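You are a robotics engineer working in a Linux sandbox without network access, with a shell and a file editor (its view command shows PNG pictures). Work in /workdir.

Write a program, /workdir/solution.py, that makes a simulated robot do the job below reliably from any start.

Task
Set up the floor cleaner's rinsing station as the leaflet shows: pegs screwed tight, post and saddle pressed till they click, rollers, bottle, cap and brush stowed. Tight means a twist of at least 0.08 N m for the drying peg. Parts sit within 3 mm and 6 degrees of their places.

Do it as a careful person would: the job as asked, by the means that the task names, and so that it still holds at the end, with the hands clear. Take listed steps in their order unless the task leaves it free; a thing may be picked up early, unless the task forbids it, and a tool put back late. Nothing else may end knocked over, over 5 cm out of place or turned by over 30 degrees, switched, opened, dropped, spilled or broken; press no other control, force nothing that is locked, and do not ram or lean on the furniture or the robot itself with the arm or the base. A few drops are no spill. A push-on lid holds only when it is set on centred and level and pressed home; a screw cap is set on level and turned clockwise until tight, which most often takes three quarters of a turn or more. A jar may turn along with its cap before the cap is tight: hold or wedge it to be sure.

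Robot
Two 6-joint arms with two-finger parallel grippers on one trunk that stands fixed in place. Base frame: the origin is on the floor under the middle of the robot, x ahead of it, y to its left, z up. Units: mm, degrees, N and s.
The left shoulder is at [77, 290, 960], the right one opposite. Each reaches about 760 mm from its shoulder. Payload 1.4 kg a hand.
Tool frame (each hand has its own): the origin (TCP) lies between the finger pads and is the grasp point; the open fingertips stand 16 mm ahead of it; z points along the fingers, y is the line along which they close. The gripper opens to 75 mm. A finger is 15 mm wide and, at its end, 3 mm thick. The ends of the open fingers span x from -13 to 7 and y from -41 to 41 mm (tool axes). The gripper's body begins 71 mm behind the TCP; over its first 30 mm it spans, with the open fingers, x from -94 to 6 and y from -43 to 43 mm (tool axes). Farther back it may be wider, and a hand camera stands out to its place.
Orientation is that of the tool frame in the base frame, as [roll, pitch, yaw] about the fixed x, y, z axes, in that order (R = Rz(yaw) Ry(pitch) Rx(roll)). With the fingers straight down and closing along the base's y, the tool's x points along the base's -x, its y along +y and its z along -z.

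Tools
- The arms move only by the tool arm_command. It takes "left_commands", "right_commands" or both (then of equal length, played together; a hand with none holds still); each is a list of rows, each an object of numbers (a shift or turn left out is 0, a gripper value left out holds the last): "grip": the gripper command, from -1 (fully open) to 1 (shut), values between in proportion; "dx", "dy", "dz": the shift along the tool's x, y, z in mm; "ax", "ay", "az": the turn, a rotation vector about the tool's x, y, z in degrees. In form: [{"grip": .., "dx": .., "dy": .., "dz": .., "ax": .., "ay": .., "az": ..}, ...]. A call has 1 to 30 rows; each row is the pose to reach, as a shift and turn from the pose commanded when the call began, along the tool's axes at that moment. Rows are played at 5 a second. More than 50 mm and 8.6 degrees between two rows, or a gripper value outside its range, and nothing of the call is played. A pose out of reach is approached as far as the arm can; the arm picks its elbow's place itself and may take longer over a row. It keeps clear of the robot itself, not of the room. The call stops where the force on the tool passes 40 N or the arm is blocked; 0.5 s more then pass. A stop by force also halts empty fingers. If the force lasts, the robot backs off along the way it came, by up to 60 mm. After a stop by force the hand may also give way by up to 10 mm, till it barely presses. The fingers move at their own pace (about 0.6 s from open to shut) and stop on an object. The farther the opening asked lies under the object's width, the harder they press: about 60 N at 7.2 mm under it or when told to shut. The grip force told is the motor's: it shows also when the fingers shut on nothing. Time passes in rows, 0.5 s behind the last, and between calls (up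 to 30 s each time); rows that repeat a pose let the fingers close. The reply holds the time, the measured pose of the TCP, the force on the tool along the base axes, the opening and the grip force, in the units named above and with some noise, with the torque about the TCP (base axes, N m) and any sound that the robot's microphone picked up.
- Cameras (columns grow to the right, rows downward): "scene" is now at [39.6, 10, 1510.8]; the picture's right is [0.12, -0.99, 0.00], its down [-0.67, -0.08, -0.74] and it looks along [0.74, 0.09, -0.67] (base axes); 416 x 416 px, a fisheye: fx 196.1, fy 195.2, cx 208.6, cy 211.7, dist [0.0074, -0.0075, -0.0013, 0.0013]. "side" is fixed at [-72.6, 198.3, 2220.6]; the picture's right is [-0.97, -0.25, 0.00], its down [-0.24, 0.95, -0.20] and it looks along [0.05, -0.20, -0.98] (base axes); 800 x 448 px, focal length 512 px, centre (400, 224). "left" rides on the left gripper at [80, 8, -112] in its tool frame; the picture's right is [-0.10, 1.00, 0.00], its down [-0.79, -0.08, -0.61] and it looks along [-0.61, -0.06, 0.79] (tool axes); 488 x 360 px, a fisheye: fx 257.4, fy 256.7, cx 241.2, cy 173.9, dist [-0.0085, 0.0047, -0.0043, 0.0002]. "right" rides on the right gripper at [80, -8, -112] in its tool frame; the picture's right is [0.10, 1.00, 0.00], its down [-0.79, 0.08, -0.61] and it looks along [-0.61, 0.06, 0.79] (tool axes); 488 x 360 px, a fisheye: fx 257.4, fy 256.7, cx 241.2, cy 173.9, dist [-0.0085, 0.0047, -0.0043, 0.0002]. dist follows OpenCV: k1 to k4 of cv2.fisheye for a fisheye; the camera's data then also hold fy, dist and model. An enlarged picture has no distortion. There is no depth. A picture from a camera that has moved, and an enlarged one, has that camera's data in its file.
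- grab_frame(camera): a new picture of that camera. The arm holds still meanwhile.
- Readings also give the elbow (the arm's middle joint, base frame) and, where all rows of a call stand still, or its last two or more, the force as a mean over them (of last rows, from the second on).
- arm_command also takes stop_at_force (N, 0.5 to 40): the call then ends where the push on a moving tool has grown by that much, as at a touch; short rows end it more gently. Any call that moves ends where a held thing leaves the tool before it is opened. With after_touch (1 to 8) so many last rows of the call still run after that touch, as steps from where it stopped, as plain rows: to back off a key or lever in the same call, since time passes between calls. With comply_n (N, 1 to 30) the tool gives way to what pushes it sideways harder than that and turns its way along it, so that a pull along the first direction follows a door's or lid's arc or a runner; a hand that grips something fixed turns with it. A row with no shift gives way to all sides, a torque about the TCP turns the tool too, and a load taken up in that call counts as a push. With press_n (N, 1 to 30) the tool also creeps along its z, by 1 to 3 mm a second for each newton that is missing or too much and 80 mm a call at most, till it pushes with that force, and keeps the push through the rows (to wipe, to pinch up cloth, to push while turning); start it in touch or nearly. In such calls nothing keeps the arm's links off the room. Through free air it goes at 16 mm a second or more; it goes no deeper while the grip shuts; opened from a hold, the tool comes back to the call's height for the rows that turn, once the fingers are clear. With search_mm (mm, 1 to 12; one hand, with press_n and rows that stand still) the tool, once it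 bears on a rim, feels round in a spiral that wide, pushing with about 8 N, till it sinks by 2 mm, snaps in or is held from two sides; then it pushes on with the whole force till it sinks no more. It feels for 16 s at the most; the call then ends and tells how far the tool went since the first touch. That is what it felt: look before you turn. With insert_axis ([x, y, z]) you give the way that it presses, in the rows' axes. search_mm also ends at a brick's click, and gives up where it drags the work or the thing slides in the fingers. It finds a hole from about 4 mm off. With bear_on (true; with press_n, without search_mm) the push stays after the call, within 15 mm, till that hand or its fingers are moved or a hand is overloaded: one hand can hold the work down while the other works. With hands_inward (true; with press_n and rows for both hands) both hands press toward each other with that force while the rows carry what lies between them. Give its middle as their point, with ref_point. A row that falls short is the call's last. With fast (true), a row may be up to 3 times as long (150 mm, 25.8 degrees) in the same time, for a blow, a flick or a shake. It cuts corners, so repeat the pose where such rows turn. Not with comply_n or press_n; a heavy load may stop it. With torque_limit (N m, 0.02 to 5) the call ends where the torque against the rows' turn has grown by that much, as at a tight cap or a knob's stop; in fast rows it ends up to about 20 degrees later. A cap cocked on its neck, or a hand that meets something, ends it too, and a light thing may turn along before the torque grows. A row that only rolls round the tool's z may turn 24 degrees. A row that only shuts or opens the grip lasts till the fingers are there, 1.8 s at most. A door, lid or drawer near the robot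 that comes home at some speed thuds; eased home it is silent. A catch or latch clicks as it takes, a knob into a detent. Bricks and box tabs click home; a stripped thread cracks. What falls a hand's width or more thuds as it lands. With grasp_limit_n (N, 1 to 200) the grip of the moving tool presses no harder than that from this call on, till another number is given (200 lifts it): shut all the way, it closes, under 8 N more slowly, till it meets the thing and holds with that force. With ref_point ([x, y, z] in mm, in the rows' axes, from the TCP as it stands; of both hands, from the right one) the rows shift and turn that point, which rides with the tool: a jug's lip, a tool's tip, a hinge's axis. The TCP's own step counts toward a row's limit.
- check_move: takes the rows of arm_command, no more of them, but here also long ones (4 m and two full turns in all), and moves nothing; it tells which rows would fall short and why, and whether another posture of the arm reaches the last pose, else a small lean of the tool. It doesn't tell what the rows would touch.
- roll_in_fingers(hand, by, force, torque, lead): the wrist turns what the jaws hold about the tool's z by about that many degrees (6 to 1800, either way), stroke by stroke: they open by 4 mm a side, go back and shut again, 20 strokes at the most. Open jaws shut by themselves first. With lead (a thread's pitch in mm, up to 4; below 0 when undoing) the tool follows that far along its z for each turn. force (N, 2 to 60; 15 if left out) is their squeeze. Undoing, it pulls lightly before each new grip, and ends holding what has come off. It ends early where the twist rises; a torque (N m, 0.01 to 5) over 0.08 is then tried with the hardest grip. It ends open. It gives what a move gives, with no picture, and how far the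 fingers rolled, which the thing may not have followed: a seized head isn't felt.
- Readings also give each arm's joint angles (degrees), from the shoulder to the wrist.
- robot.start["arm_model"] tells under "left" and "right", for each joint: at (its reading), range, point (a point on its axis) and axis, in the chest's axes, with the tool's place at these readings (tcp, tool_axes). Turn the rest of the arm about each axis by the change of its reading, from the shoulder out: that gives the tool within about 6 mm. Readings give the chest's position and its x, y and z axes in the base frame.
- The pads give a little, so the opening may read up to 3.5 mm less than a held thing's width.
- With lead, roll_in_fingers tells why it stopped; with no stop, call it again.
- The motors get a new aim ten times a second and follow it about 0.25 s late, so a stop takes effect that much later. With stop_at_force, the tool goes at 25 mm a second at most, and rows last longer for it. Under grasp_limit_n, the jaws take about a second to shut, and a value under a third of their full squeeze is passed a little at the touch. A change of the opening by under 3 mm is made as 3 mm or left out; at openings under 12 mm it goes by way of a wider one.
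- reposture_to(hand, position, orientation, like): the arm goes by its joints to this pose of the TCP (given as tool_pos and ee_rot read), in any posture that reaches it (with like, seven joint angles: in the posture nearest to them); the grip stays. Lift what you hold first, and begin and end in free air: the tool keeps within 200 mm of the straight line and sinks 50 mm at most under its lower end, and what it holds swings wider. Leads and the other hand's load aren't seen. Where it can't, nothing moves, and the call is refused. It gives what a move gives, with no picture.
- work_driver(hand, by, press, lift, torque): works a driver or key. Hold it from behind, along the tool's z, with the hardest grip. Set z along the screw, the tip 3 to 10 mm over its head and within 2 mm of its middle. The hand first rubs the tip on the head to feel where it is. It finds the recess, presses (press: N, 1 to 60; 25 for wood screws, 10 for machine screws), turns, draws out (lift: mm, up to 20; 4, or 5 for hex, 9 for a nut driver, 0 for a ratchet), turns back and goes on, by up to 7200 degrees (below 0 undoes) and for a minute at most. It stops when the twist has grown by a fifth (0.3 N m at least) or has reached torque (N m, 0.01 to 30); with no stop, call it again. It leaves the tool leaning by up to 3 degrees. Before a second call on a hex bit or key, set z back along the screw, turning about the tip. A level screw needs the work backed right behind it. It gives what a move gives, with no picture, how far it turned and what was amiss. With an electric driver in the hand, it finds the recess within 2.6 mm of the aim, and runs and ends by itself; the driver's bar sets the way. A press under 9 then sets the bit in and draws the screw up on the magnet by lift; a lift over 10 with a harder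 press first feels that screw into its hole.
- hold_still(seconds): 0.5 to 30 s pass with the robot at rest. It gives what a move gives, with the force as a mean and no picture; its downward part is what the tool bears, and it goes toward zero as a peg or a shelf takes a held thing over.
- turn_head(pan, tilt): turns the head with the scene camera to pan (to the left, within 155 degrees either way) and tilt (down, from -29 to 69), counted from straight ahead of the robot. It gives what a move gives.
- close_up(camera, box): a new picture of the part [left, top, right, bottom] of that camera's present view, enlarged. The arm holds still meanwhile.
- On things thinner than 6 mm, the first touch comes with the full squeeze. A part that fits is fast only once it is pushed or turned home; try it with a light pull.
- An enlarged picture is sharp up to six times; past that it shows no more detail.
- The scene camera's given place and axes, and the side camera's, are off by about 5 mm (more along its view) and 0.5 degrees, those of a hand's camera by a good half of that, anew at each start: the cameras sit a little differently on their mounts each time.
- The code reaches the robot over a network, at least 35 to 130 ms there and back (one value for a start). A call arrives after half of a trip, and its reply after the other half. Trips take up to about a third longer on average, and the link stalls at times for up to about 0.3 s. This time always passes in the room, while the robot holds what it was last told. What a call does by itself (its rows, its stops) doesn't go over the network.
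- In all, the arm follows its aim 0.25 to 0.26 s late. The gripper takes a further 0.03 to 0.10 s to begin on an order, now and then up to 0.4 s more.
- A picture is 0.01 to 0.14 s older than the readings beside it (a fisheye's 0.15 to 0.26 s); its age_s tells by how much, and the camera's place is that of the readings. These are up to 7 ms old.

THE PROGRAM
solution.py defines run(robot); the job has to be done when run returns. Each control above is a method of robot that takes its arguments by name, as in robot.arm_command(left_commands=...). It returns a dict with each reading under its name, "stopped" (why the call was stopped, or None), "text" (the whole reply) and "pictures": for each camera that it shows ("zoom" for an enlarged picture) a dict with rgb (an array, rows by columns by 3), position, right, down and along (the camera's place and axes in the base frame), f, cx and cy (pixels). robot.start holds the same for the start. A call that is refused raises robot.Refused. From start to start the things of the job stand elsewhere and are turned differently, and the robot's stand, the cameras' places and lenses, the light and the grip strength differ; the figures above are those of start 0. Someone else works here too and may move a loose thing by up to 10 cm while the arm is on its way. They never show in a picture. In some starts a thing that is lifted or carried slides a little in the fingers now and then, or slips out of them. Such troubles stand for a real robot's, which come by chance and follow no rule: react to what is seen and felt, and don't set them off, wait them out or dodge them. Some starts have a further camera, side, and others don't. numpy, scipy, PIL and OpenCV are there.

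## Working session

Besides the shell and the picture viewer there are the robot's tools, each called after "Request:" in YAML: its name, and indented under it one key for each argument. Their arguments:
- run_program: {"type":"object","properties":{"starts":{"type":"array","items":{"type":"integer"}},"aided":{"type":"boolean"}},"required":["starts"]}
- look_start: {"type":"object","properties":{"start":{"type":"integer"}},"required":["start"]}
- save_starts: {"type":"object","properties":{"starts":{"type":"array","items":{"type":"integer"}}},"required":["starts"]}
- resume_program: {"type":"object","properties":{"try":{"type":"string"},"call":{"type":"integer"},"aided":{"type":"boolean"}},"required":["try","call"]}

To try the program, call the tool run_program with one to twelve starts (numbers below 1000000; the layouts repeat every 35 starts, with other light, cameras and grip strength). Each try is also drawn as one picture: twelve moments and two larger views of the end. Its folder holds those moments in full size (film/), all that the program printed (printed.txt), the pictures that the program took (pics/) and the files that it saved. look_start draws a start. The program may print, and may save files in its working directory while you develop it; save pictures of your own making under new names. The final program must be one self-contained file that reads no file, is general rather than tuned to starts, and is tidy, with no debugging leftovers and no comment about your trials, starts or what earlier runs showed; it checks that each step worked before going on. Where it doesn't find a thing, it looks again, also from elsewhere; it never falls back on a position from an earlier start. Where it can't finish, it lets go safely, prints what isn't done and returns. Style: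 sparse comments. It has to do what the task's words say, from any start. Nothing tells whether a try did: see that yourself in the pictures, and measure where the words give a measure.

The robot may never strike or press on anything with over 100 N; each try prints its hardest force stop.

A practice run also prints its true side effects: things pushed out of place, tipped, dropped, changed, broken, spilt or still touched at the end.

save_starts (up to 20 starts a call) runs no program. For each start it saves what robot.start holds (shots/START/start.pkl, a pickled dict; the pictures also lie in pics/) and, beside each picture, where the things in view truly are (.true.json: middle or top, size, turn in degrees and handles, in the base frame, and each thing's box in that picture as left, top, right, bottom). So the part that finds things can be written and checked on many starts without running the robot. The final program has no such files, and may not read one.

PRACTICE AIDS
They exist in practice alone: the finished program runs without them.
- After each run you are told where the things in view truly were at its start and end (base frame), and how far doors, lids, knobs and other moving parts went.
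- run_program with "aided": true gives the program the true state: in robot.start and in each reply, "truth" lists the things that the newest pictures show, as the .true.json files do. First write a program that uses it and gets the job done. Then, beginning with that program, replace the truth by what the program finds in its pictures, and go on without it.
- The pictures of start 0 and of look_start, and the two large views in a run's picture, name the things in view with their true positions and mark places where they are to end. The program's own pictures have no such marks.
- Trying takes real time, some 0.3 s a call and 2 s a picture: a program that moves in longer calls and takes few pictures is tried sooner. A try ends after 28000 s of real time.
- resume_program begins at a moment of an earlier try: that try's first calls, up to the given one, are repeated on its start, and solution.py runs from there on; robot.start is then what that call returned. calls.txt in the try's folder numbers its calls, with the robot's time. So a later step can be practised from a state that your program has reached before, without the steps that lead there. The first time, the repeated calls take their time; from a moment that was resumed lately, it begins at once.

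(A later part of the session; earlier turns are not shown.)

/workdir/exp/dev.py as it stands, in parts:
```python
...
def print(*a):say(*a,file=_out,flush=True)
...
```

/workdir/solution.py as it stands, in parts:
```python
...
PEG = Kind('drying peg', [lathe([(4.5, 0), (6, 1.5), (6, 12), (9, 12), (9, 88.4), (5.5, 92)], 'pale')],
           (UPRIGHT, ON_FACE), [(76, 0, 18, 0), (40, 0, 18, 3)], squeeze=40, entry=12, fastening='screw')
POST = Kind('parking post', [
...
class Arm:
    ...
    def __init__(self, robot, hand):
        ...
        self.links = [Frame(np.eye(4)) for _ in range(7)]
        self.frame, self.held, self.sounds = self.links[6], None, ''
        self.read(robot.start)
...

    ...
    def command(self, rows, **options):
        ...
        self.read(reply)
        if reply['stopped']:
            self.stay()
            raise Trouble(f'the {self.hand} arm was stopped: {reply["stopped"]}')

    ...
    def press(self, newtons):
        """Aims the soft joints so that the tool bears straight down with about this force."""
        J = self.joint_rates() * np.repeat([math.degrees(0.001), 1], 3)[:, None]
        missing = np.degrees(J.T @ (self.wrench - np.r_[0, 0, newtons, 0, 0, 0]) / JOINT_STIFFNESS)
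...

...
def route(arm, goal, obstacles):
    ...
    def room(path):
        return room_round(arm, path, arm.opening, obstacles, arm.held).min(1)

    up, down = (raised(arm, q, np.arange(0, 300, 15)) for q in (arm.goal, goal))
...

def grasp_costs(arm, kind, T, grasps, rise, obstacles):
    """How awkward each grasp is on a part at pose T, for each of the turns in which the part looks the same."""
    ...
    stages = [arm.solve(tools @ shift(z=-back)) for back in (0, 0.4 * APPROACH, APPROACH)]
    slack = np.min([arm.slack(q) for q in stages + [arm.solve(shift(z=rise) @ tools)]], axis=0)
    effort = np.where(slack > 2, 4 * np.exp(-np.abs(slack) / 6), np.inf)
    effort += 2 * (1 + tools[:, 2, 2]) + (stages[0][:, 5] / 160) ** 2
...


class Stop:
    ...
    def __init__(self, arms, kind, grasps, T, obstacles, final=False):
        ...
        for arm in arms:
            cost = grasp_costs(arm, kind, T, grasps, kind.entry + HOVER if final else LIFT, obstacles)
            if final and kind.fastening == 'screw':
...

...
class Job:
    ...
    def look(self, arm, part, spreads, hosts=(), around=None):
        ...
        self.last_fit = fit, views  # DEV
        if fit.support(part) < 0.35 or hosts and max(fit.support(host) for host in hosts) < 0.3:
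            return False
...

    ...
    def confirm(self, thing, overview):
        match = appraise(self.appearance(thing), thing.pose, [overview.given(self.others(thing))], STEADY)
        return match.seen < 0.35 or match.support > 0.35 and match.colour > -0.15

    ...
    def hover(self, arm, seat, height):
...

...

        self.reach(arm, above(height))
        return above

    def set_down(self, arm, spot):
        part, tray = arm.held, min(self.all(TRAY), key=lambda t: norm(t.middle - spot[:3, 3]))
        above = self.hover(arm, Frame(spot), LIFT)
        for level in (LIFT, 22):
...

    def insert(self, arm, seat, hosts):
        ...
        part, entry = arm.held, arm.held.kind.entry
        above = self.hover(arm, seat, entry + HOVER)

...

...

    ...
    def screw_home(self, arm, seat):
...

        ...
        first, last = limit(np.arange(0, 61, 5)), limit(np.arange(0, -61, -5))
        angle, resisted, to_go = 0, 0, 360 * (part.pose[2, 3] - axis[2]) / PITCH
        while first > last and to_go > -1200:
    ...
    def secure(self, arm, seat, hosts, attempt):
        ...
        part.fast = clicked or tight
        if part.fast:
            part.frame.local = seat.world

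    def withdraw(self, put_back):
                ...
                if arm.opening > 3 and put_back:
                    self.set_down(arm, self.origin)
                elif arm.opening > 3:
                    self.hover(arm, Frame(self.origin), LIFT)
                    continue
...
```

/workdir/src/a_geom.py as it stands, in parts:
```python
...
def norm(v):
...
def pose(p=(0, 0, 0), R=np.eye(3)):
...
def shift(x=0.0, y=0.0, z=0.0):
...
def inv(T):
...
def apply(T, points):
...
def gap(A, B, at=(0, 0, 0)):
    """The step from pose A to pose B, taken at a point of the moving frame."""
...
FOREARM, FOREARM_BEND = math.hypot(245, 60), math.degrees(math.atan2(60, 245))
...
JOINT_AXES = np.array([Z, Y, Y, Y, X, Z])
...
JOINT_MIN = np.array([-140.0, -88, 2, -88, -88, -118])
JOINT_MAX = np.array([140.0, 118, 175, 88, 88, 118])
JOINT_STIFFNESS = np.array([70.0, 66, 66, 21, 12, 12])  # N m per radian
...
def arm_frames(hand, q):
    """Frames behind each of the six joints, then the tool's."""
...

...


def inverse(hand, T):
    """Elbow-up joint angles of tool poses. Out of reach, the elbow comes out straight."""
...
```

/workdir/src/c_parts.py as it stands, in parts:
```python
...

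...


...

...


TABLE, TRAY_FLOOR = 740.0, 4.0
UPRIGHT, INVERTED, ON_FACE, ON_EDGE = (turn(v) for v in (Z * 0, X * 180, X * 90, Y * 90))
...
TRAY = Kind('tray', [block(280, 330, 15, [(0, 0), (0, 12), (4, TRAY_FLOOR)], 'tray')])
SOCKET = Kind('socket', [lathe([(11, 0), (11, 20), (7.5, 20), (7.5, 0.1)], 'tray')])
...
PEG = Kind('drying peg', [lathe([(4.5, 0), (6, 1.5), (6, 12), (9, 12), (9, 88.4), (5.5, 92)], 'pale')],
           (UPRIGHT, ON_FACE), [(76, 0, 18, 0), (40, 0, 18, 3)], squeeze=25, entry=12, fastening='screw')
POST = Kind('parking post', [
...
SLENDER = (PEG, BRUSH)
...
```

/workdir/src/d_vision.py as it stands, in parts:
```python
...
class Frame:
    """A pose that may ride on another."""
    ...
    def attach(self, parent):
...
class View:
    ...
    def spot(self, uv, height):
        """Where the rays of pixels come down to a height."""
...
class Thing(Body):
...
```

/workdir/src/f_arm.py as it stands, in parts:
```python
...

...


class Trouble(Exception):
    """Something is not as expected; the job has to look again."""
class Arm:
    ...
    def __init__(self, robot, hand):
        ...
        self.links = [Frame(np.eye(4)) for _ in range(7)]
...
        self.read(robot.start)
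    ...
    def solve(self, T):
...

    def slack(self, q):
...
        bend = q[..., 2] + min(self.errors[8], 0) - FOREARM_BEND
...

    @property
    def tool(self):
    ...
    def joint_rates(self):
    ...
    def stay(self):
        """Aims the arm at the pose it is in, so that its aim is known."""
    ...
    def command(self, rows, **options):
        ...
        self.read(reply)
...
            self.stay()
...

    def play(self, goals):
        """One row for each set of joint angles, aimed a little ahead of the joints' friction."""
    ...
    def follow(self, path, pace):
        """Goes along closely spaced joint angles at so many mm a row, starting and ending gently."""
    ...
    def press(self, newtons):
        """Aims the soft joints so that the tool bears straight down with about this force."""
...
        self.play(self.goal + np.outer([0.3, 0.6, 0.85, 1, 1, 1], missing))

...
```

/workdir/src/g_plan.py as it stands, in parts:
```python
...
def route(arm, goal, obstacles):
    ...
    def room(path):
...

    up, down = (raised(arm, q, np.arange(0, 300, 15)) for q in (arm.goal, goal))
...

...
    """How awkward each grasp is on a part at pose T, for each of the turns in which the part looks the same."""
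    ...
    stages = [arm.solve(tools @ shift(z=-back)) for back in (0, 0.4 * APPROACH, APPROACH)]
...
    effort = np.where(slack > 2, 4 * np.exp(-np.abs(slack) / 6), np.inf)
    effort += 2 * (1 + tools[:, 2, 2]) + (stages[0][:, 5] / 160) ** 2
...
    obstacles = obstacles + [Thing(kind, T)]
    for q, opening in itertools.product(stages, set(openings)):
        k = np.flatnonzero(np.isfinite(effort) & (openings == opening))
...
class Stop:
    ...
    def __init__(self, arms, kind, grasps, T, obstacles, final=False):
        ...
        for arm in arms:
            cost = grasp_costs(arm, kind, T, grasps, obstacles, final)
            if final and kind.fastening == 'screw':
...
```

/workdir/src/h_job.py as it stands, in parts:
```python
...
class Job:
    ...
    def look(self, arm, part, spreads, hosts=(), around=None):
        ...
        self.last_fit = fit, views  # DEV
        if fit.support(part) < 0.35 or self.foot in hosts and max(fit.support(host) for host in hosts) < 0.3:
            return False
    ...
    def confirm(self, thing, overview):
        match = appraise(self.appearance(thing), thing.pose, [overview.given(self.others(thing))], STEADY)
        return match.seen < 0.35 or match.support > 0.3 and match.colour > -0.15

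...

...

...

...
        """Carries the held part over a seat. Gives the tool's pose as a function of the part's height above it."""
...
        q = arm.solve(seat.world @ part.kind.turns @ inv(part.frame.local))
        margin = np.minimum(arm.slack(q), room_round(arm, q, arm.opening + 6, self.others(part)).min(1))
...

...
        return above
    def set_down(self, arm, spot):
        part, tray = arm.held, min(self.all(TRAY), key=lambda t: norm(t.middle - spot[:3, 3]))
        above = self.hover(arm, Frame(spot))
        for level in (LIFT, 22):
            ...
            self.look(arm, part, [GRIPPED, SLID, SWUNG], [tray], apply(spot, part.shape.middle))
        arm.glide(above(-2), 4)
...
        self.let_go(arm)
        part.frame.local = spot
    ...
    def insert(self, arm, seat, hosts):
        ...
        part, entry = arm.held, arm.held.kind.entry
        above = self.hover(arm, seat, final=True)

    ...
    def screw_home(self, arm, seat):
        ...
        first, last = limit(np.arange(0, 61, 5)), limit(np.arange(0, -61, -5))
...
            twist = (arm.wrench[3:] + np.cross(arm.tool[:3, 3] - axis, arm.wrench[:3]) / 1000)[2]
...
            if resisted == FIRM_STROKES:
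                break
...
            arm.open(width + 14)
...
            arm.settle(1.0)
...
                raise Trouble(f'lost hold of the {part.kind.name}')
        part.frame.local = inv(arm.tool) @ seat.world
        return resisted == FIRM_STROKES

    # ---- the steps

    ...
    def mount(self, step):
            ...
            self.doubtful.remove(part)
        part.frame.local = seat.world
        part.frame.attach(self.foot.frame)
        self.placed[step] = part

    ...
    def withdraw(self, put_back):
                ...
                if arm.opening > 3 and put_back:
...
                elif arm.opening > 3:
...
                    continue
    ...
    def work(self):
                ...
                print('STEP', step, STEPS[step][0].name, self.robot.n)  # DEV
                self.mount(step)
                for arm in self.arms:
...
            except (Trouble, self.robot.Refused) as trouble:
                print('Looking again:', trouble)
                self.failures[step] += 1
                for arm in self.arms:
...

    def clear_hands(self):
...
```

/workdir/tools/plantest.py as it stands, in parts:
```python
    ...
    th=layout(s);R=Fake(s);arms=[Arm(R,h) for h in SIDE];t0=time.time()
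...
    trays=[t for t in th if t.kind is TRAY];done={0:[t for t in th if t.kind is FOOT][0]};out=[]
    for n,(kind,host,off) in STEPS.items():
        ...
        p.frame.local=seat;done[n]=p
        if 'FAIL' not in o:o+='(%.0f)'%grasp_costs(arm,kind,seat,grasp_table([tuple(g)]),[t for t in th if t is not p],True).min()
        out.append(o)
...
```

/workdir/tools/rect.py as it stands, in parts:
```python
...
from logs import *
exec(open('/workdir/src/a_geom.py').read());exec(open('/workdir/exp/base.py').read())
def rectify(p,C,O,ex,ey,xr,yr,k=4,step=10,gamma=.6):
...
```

```bash
cd /workdir && cat > /tmp/e.py <<'E'
from ed import ed
ed('src/c_parts.py',
"squeeze=40, entry=12","squeeze=25, entry=12",
"TABLE, TRAY_FLOOR =",'''HAND_HULL = np.array([(-39, 0, -166, 45), (82, 0, -120, 26)] + [
    (x, s * y, z, r) for s in (1, -1) for x, y, z, r in ((-78, 48, -59, 29), (-11, 38, -55, 39), (-4, 32, 2, 26))])


def body_room(hand, q):
    """How far the hand is from the robot's shelf, and from its own shoulder and upper arm."""
    def beyond(*excess):
        return np.linalg.norm(np.maximum(excess, 0), axis=0) + np.minimum(np.max(excess, axis=0), 0)

    frames = arm_frames(hand, q)
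    points = np.concatenate([apply(frames[6], HAND_HULL[:, :3]), apply(frames[3], [(70, 0, -76)])], axis=1)
    (x, y, z), (a, b, c) = points.T, apply(inv(frames[1]), points).T
    room = np.min([beyond(x - 149, np.abs(y) - 424, z - 849), beyond(np.hypot(x - 60, np.abs(y) - 300) - 44, z - 998),
                   beyond(np.hypot(a - 21, b) - 20, -c)], axis=0)
    return (room.T - np.r_[HAND_HULL[:, 3], 38]).min(1)


TABLE, TRAY_FLOOR =''')
ed('src/a_geom.py',
"def inverse(hand, T):",'''def yielding(hand, q, wrench):
    """How far the soft joints give way to a force and a torque on the tool."""
    frames = np.moveaxis(arm_frames(hand, q), 0, -3)
    axes = (frames[..., :6, :3, :3] * JOINT_AXES[:, None]).sum(-1)
    torques = np.cross(frames[..., 6:, :3, 3] - frames[..., :6, :3, 3], wrench[:3]) / 1000 + wrench[3:]
    return np.degrees((axes * torques).sum(-1) / JOINT_STIFFNESS)


def inverse(hand, T):''')
ed('src/f_arm.py',
("    def slack(self","    @property"),'''    def slack(self, q):
        """Degrees left to the nearest joint limit, to a straight elbow or, at 2 mm a degree, to the robot's body."""
        bend = q[..., 2] + min(self.errors[8], 0) - FOREARM_BEND
        slack = np.array(np.minimum(np.minimum(q - JOINT_MIN, JOINT_MAX - q).min(-1), (bend - 14) / 2))
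        possible = slack > -2
        if possible.any():
            slack[possible] = np.minimum(slack[possible], body_room(self.hand, q[possible]) / 2 - 2.5)
        return slack

''',
"self.frame, self.held, self.sounds = self.links[6], None, ''","self.frame, self.held, self.sounds, self.mishaps = self.links[6], None, '', []",
("        if reply['stopped']:\n","    def play("),'''        hindrance = reply['stopped'] or 'out of reach' in reply['text'] and 'out of reach'
        if hindrance:
            self.stay()
            raise Trouble(f'the {self.hand} arm was stopped: {hindrance}')

''',
("        J = self.joint_rates() * np.repeat","        self.play(self.goal + np.outer"),"        missing = yielding(self.hand, self.q, self.wrench - newtons * UPWARD)\n",
"class Trouble(","UPWARD = np.r_[Z, 0, 0, 0]\n\n\nclass Trouble(")
ed('src/g_plan.py',
"        return room_round(arm, path, arm.opening, obstacles, arm.held).min(1)\n",
"        return np.minimum(room_round(arm, path, arm.opening, obstacles, arm.held).min(1), body_room(arm.hand, path) - 6)\n",
"def grasp_costs(arm, kind, T, grasps, rise, obstacles):","def grasp_costs(arm, kind, T, grasps, obstacles, final=False):",
"    slack = np.min([arm.slack(q) for q in stages + [arm.solve(shift(z=rise) @ tools)]], axis=0)\n",
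"    lifted = arm.solve(shift(z=kind.entry + HOVER if final else LIFT) @ tools)\n    slack = np.min([arm.slack(q) for q in stages + [lifted]], axis=0)\n",
"    obstacles = obstacles + [Thing(kind, T)]\n",
'''    effort += sum(2 * np.exp(-((stages[0] - q) ** 2).sum(1) / 900) for q in arm.mishaps)
    if final and kind.fastening == 'click' and len(tools):
        effort += np.clip(3 - arm.slack(stages[0] - yielding(arm.hand, stages[0], 24 * UPWARD)) / 2, 0, 10)
    obstacles = obstacles + [Thing(kind, T)]
''',
"grasps, kind.entry + HOVER if final else LIFT, obstacles)","grasps, obstacles, final)")
ed('src/h_job.py',
"or hosts and max(fit.support","or self.foot in hosts and max(fit.support",
"match.support > 0.35 and match.colour > -0.15","match.support > 0.3 and match.colour > -0.15",
("    def hover(self","        q = arm.solve(seat.world"),'''    def holding_costs(self, arm, T, final=False):
        grasp = grasp_table([(inv(arm.held.frame.local), arm.opening, 0, False)])
        return grasp_costs(arm, arm.held.kind, T, grasp, self.others(arm.held), final)[:, 0]

    def spare_spot(self, arm):
        """Where the held part can go for the time being: back where it came from, or else on to a tray."""
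        spots = [self.origin, *free_spots(arm.held, self.all(TRAY), self.others(arm.held))]
        return min(spots, key=lambda T: self.holding_costs(arm, T).min() + 2 * (T is not self.origin))

    def hover(self, arm, seat, final=False):
        """Carries the held part over a seat. Gives the tool's pose as a function of the part's height above it."""
        part, costs = arm.held, self.holding_costs(arm, seat.world, final)
''',
"self.reach(arm, above(height))","self.reach(arm, above(part.kind.entry + HOVER if final else LIFT))",
"self.hover(arm, Frame(spot), LIFT)","self.hover(arm, Frame(spot))",
"self.hover(arm, seat, entry + HOVER)","self.hover(arm, seat, final=True)",
"self.set_down(arm, self.origin)","self.set_down(arm, self.spare_spot(arm))",
"self.hover(arm, Frame(self.origin), LIFT)","self.hover(arm, Frame(self.spare_spot(arm)))",
"        arm.glide(above(-2), 4)\n","        arm.glide(above(-2), 4)\n        if part.kind in SLENDER and part.pose[2, 3] > spot[2, 3] + 8:\n            arm.play(arm.solve(pose(SPIRAL) @ above(-2)))\n",
("        angle, resisted, to_go =","    # ---- the steps"),
'''        angle, end, firm, resisted, to_go = 0, last, False, 0, 360 * (part.pose[2, 3] - axis[2]) / PITCH
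        while first > last and to_go > -900:
            arm.follow(orbit(np.linspace(angle, end, 20), 4), 28)
            to_go -= angle - end
            twist = (arm.wrench[3:] + np.cross(arm.tool[:3, 3] - axis, arm.wrench[:3]) / 1000)[2]
            strain = twist + 0.15 * gap(arm.target, arm.tool)[5]
            resisted += firm and strain > 0.3
            print('   stroke %.0f' % to_go, firm, resisted, 'twist %.2f %.2f' % (twist, strain), gap(arm.target, arm.tool).round(1), arm.wrench[:3], arm.opening, arm.reading['grip_force'], arm.sounds)  # DEV
            if resisted == FIRM_STROKES:
                break
            # Firm strokes are kept short, or the fingers would roll off a peg that no longer turns.
            firm = to_go < -180 or to_go < 270 and strain > 0.19
            angle = min(first, max(last + 30, 15)) if firm else first
            arm.open(width + 14)
            arm.follow(orbit(np.linspace(end, angle, 20)), 38)
            end = max(last, angle - 30) if firm else last
            arm.settle(1.0)
            arm.close(40 if firm else 15)
            if abs(arm.opening - width) > 2:
                raise Trouble(f'lost hold of the {part.kind.name}')
        part.frame.local = inv(arm.tool) @ seat.world
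        return resisted == FIRM_STROKES

''',
("        part.frame.attach(self.foot.frame)\n","        self.placed[step] = part"),"        part.frame.local = seat.world\n        part.frame.attach(self.foot.frame)\n",
"        if part.fast:\n            part.frame.local = seat.world\n","",
"                self.mount(step)\n","                self.mount(step)\n                for arm in self.arms:\n                    arm.mishaps.clear()\n",
"                print('Looking again:', trouble)\n                self.failures[step] += 1\n",
"                print('Looking again:', trouble)\n                self.failures[step] += 1\n                for arm in self.arms:\n                    arm.mishaps.append(arm.q)\n")
ed('tools/plantest.py',"kind.entry+HOVER,[t for t in th if t is not p])","[t for t in th if t is not p],True)",
"    trays=","    th+=[Thing(SOCKET,pose(t.pose[:3,3])) for t in th if t.kind in SLENDER]\n    trays=")
E
./py /tmp/e.py; (./py tools/plantest.py 0 1 2 3 4 5 6 7 8 9 > /tmp/p1 2>&1 & ./py tools/plantest.py 10 11 12 13 14 15 16 17 18 19 > /tmp/p2 2>&1; wait); cat /tmp/p1 /tmp/p2
```

```text
0 [422.   8.] -92 trou:L0(1) plat:L0(1) peg:R40(1) peg:R20(1) post:L0>L30(2) sadd:L10>L30(2) roll:R50(2) roll:R30(1) bott:R40(1) cap:R20(1) brus:R20(1) 12s
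1 [371.  40.] 162 trou:L0(1) plat:L0(1) peg:R10(1) peg:R0(1) post:L50(2) sadd:L40(2) roll:R40(1) roll:R20(1) bott:R10(1) cap:R30(1) brus:R20(1) 3s
2 [466. -12.] -98 trou:L10(1) plat:L10(1) peg:L40(1) peg:R20(1) post:L18r>L30(2) sadd:L20(2) roll:R60(2) roll:R30(1) bott:R40(1) cap:R30(1) brus:R20(1) 6s
3 [429.  46.] 18 trou:L20(1) plat:L20(1) peg:R10(1) peg:L50(1) post:L20(1) sadd:L30>L30(2) roll:R30(1) roll:R50(2) bott:R0(1) cap:R20(1) brus:R40(1) 7s
4 [350. -10.] 11 trou:L10(1) plat:L20(1) peg:R0(1) peg:R30(1) post:L20(2) sadd:L30(2) roll:R20(1) roll:R40(1) bott:R0(1) cap:R10(1) brus:R20(1) 3s
5 [413. 119.] -88 trou:L0(1) plat:L0(1) peg:L20(1) peg:R30(1) post:L10>L30(2) sadd:L20(1) roll:L60(2) roll:R40(1) bott:L40(1) cap:R40(1) brus:R30(1) 7s
6 [489. 102.] -101 trou:L0(1) plat:L10(1) peg:L30(1) peg:R30(1) post:L10>L30(2) sadd:L30>L20(2) roll:L60(1) roll:R40(1) bott:R50(1) cap:R50(1) brus:R40(1) 8s
7 [441. -13.] -3 trou:L20(2) plat:L30(1) peg:R10(1) peg:R40(1) post:L20(4) sadd:L20(1) roll:R40(1) roll:R50(2) bott:R0(1) cap:R10(1) brus:R30(1) 3s
8 [516.  49.] -89 trou:L10(1) plat:L10(1) peg:L40(1) peg:R40(1) post:L20>L30(2) sadd:L31r>L30(2) roll:L70(2) roll:R50(1) bott:R40(1) cap:R40(1) brus:R40(1) 8s
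9 [379. -56.] -88 trou:L10(1) plat:L10(1) peg:R20(1) peg:R10(1) post:L10r>L30(2) sadd:L30(2) roll:R40(1) roll:R30(1) bott:R30(1) cap:R10(1) brus:R10(1) 8s
10 [408. -88.] 4 trou:R40(1) plat:L40(1) peg:R10(1) peg:R20(1) post:L20(2) sadd:L20>L20(2) roll:R40(1) roll:R40(1) bott:R0(1) cap:R10(1) brus:R20(1) 7s
11 [449.  54.] -84 trou:L0(1) plat:L0(1) peg:L30(1) peg:R30(1) post:L10>L30(2) sadd:L30>L20(2) roll:R60(2) roll:R40(1) bott:R40(1) cap:R30(1) brus:R30(1) 9s
12 [287. -98.] 102 trou:L10(1) plat:L20(1) peg:R10(1) peg:R0(1) post:L10>L30>L0(2) sadd:L10>L40>R10(2) roll:R20(1) roll:R20(1) bott:R0(1) cap:R10(1) brus:R10(1) 26s
13 [449.  35.] -85 trou:L0(1) plat:L10(1) peg:L40(1) peg:R30(1) post:L31r>L30(2) sadd:L30>L20(2) roll:R60(2) roll:R40(1) bott:R40(1) cap:R30(1) brus:R30(1) 8s
14 [425. -54.] -101 trou:L10(1) plat:L10(1) peg:R30(1) peg:R10(1) post:L22r>L30(2) sadd:L30(2) roll:R40(2) roll:R30(1) bott:R40(1) cap:R20(1) brus:R10(1) 7s
15 [368. -57.] -88 trou:L0(1) plat:L10(1) peg:R20(1) peg:R10(1) post:L30(2) sadd:L30(2) roll:R30(1) roll:R20(1) bott:R10(1) cap:R20(1) brus:R10(1) 3s
16 [365. -86.] -83 trou:L14r>L10(1) plat:L10(1) peg:R10(1) peg:R10(1) post:R40>R10(1) sadd:L0>L30(2) roll:R30(1) roll:R20(1) bott:R30(1) cap:R10(1) brus:R10(1) 12s
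17 [442.  29.] 2 trou:L20(1) plat:L30(1) peg:R20(1) peg:R50(1) post:L20>L30(2) sadd:L30>L30(2) roll:R40(1) roll:R50(2) bott:R0(1) cap:R20(1) brus:R30(1) 11s
18 [377. -42.] -83 trou:L10(1) plat:L10(1) peg:R20(1) peg:R10(1) post:L30(1) sadd:L0>L30(2) roll:R40(1) roll:R20(1) bott:R30(1) cap:R20(1) brus:R10(1) 7s
19 [377. 100.] -86 trou:L10(1) plat:L0(1) peg:L20(1) peg:R20(1) post:L0>L30(2) sadd:L0>L30(2) roll:L50(1) roll:R30(1) bott:L40(1) cap:R30(1) brus:R20(1) 11s
```

```bash
cd /workdir && wc -l src/*.py && cat tools/build.sh && cat src/f_arm.py
```

```text
  138 src/a_geom.py
  144 src/b_shape.py
  139 src/c_parts.py
  337 src/d_vision.py
  210 src/e_detect.py
  182 src/f_arm.py
  219 src/g_plan.py
  470 src/h_job.py
 1839 total
#!/bin/sh
# build.sh [extra dev files]
cd /workdir; cat src/*.py "$@" > solution.py; python3 -m py_compile solution.py


# ---------------------------------------------------------------- arms

UPWARD = np.r_[Z, 0, 0, 0]


class Trouble(Exception):
    """Something is not as expected; the job has to look again."""


class Arm:
    """One arm. It learns from its camera how its true pose differs from its readings."""
    BASE_SPREAD = (8, 6, 4, 0.3, 0.3, 0.01)
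    JOINT_SPREAD = (0.7, 0.6, 1.0, 2.5, 2.0, 2.5)
    END_SPREAD = (0.6, 0.7, 0.6, 0.3, 0.3, 0.3)

    def __init__(self, robot, hand):
        self.robot, self.hand = robot, hand
        self.errors, self.studied = np.zeros(18), np.zeros(6)
        self.covariance = np.diag(np.square(self.BASE_SPREAD + self.JOINT_SPREAD + self.END_SPREAD))
        self.base = self.end = np.eye(4)
        self.links = [Frame(np.eye(4)) for _ in range(7)]
        self.frame, self.held, self.sounds, self.mishaps = self.links[6], None, '', []
        self.read(robot.start)
        self.camera = Camera(robot, hand, robot.start['pictures'][hand], self.frame)
        self.lookout, self.parking = None, inverse(hand, tool_pose((180, 540 * SIDE[hand], 1020), 70 * SIDE[hand], 35))
        self.stay()

    def frames(self, q):
        frames = self.base @ arm_frames(self.hand, q + self.errors[6:12])
        frames[6] = frames[6] @ self.end
        return frames

    def solve(self, T):
        return inverse(self.hand, inv(self.base) @ T @ inv(self.end)) - self.errors[6:12]

    def slack(self, q):
        """Degrees left to the nearest joint limit, to a straight elbow or, at 2 mm a degree, to the robot's body."""
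        bend = q[..., 2] + min(self.errors[8], 0) - FOREARM_BEND
        slack = np.array(np.minimum(np.minimum(q - JOINT_MIN, JOINT_MAX - q).min(-1), (bend - 14) / 2))
        possible = slack > -2
        if possible.any():
            slack[possible] = np.minimum(slack[possible], body_room(self.hand, q[possible]) / 2 - 2.5)
        return slack

    @property
    def tool(self):
        return self.frame.local

    @property
    def target(self):
        return self.frames(self.goal)[6]

    @property
    def clicked(self):
        return 'snap' in self.sounds or 'click' in self.sounds

    def rates(self, places, axes):
        """The tool's step for a degree about each of these axes."""
        return np.c_[np.cross(axes, self.tool[:3, 3] - places) * math.radians(1), axes].T

    def joint_rates(self):
        frames = self.frames(self.q)[:6]
        return self.rates(frames[:, :3, 3], (frames[:, :3, :3] * JOINT_AXES[:, None]).sum(2))

    def error_rates(self):
        return np.c_[np.eye(6, 3), self.rates(ARM_BASE[self.hand], np.eye(3)), self.joint_rates(),
                     np.kron(np.eye(2), self.tool[:3, :3])]

    def loosen(self):
        play = 0.12 * self.joint_rates()
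        spread = play @ play.T + np.diag([0.3] * 3 + [0.01] * 3)
        if norm(self.q - self.studied) > 8:
            self.end = nudged(np.eye(4), self.errors[12:])
            self.place_links()
            spread += self.error_rates() @ self.covariance @ self.error_rates().T
        return self.frame.loosen(spread)

    def learn(self, spread):
        """Takes in the tool's pose as a fit has found it."""
        seen, expected = self.tool, self.frame.covariance
        if norm(self.q - self.studied) > 8:
            self.place_links()
            gain = self.covariance @ self.error_rates().T @ inv(expected)
            learnt = gain @ (expected - spread) @ gain.T
            self.errors = self.errors + gain @ gap(self.tool, seen)
            self.covariance = self.covariance - (learnt + learnt.T) / 2
            self.base = nudged(np.eye(4), self.errors[:6], ARM_BASE[self.hand])
            self.end, self.studied = nudged(np.eye(4), self.errors[12:]), self.q
        self.end = self.end @ inv(self.frames(self.q)[6]) @ seen
        self.place_links()

    def place_links(self):
        for link, T in zip(self.links, self.frames(self.q)):
            link.local = T

    def bodies(self):
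        return [Body(HAND, self.frame), Body(finger_shape(self.opening), self.frame)]

    def link_bodies(self):
        return [Body(shape, self.links[k]) for k, shape in LINKS.items()]

    def read(self, reply):
        self.reading = {key.split('_', 1)[1]: value for key, value in reply.items() if key.startswith(self.hand + '_')}
        R = Rotation.from_euler('xyz', self.reading['ee_rot'], degrees=True).as_matrix()
        self.q, self.opening = inverse(self.hand, pose(self.reading['tool_pos'], R)), self.reading['opening']
        self.wrench = np.r_[self.reading.get('mean force', self.reading['contact_force']), self.reading['ft_torque']]
        self.sounds += str(reply.get('heard', ''))
        self.place_links()

    def stay(self):
        """Aims the arm at the pose it is in, so that its aim is known."""
        self.aim = self.goal = self.q
        self.lead = self.trim = np.zeros(6)
        self.read(self.robot.reposture_to(hand=self.hand, position=list(self.reading['tool_pos']),
                                          orientation=list(self.reading['ee_rot']),
                                          like=list(self.reading['joint angles'])))

    def command(self, rows, **options):
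        reply = self.robot.arm_command(**{self.hand + '_commands': rows}, **options)
        self.read(reply)
        hindrance = reply['stopped'] or 'out of reach' in reply['text'] and 'out of reach'
        if hindrance:
            self.stay()
            raise Trouble(f'the {self.hand} arm was stopped: {hindrance}')

    def play(self, goals):
        """One row for each set of joint angles, aimed a little ahead of the joints' friction."""
        aims = [self.aim]
        for q in goals:
            self.lead = np.clip(self.lead + 0.6 * (q - self.goal), -JOINT_LAG, JOINT_LAG)
            self.goal, aim = q, q + self.lead + self.trim
            aims += list(np.linspace(aims[-1], aim, 2 + int(self.strides(np.array([aims[-1], aim]))[0] / 40))[1:])
        for k in range(1, len(aims), 30):
            steps = inv(forward(self.hand, self.aim)) @ forward(self.hand, np.array(aims[k:k + 30]))
            self.aim = aims[k:k + 30][-1]
            self.command([dict(zip(('dx', 'dy', 'dz', 'ax', 'ay', 'az'), map(float, gap(np.eye(4), T)))) for T in steps])

    def strides(self, path):
        """Lengths of a path's steps in mm, a degree of the tool's turn counting as five."""
        T = forward(self.hand, path)
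        steps = T[1:] - T[:-1]
        swing = np.degrees(np.linalg.norm(steps[:, :3, :3], axis=(1, 2)) / math.sqrt(2))
        return np.maximum(np.linalg.norm(steps[:, :3, 3], axis=1), 5 * swing)

    def follow(self, path, pace):
        """Goes along closely spaced joint angles at so many mm a row, starting and ending gently."""
        path = np.vstack([self.goal, path])
        way = np.r_[0, np.cumsum(np.maximum(self.strides(path), 2 * np.abs(np.diff(path, axis=0)).max(1)) + 1e-9)]
        rows = np.arange(1, int(way[-1] / pace) + 3)
        marks = np.cumsum(np.minimum(np.minimum(rows, rows[::-1]), 3))
        self.play(np.array([np.interp(marks * way[-1] / marks[-1], way, joint) for joint in path.T]).T)

    def glide(self, T, pace=10):
        path = self.solve(line(self.target, T))
        if self.slack(path[-1]) < -2:
            raise Trouble(f'the {self.hand} arm does not reach far enough')
        self.follow(path, pace)

    def settle(self, tolerance=0.7):
        """Trims the aim till the readings show the tool at its target."""
        for _ in range(4):
            if norm(gap(self.tool, self.target, at=(0, 0, 30))[:3] * (1, 1, 0.6)) < tolerance:
                return
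            miss = np.clip(self.goal - self.q, -1, 1)
            self.trim = self.trim + 0.9 * miss
            self.play([self.goal])

    def press(self, newtons):
        """Aims the soft joints so that the tool bears straight down with about this force."""
        missing = yielding(self.hand, self.q, self.wrench - newtons * UPWARD)
        self.play(self.goal + np.outer([0.3, 0.6, 0.85, 1, 1, 1], missing))

    def relax(self):
        self.play(np.linspace(self.goal, self.q - self.trim, 6)[1:])

    def open(self, opening=FULL_OPENING):
        self.command([{'grip': float(1 - 2 * min(opening / FULL_OPENING, 1))}])

    def close(self, squeeze):
        self.command([{'grip': 1.0}] * 2, grasp_limit_n=float(squeeze))
```

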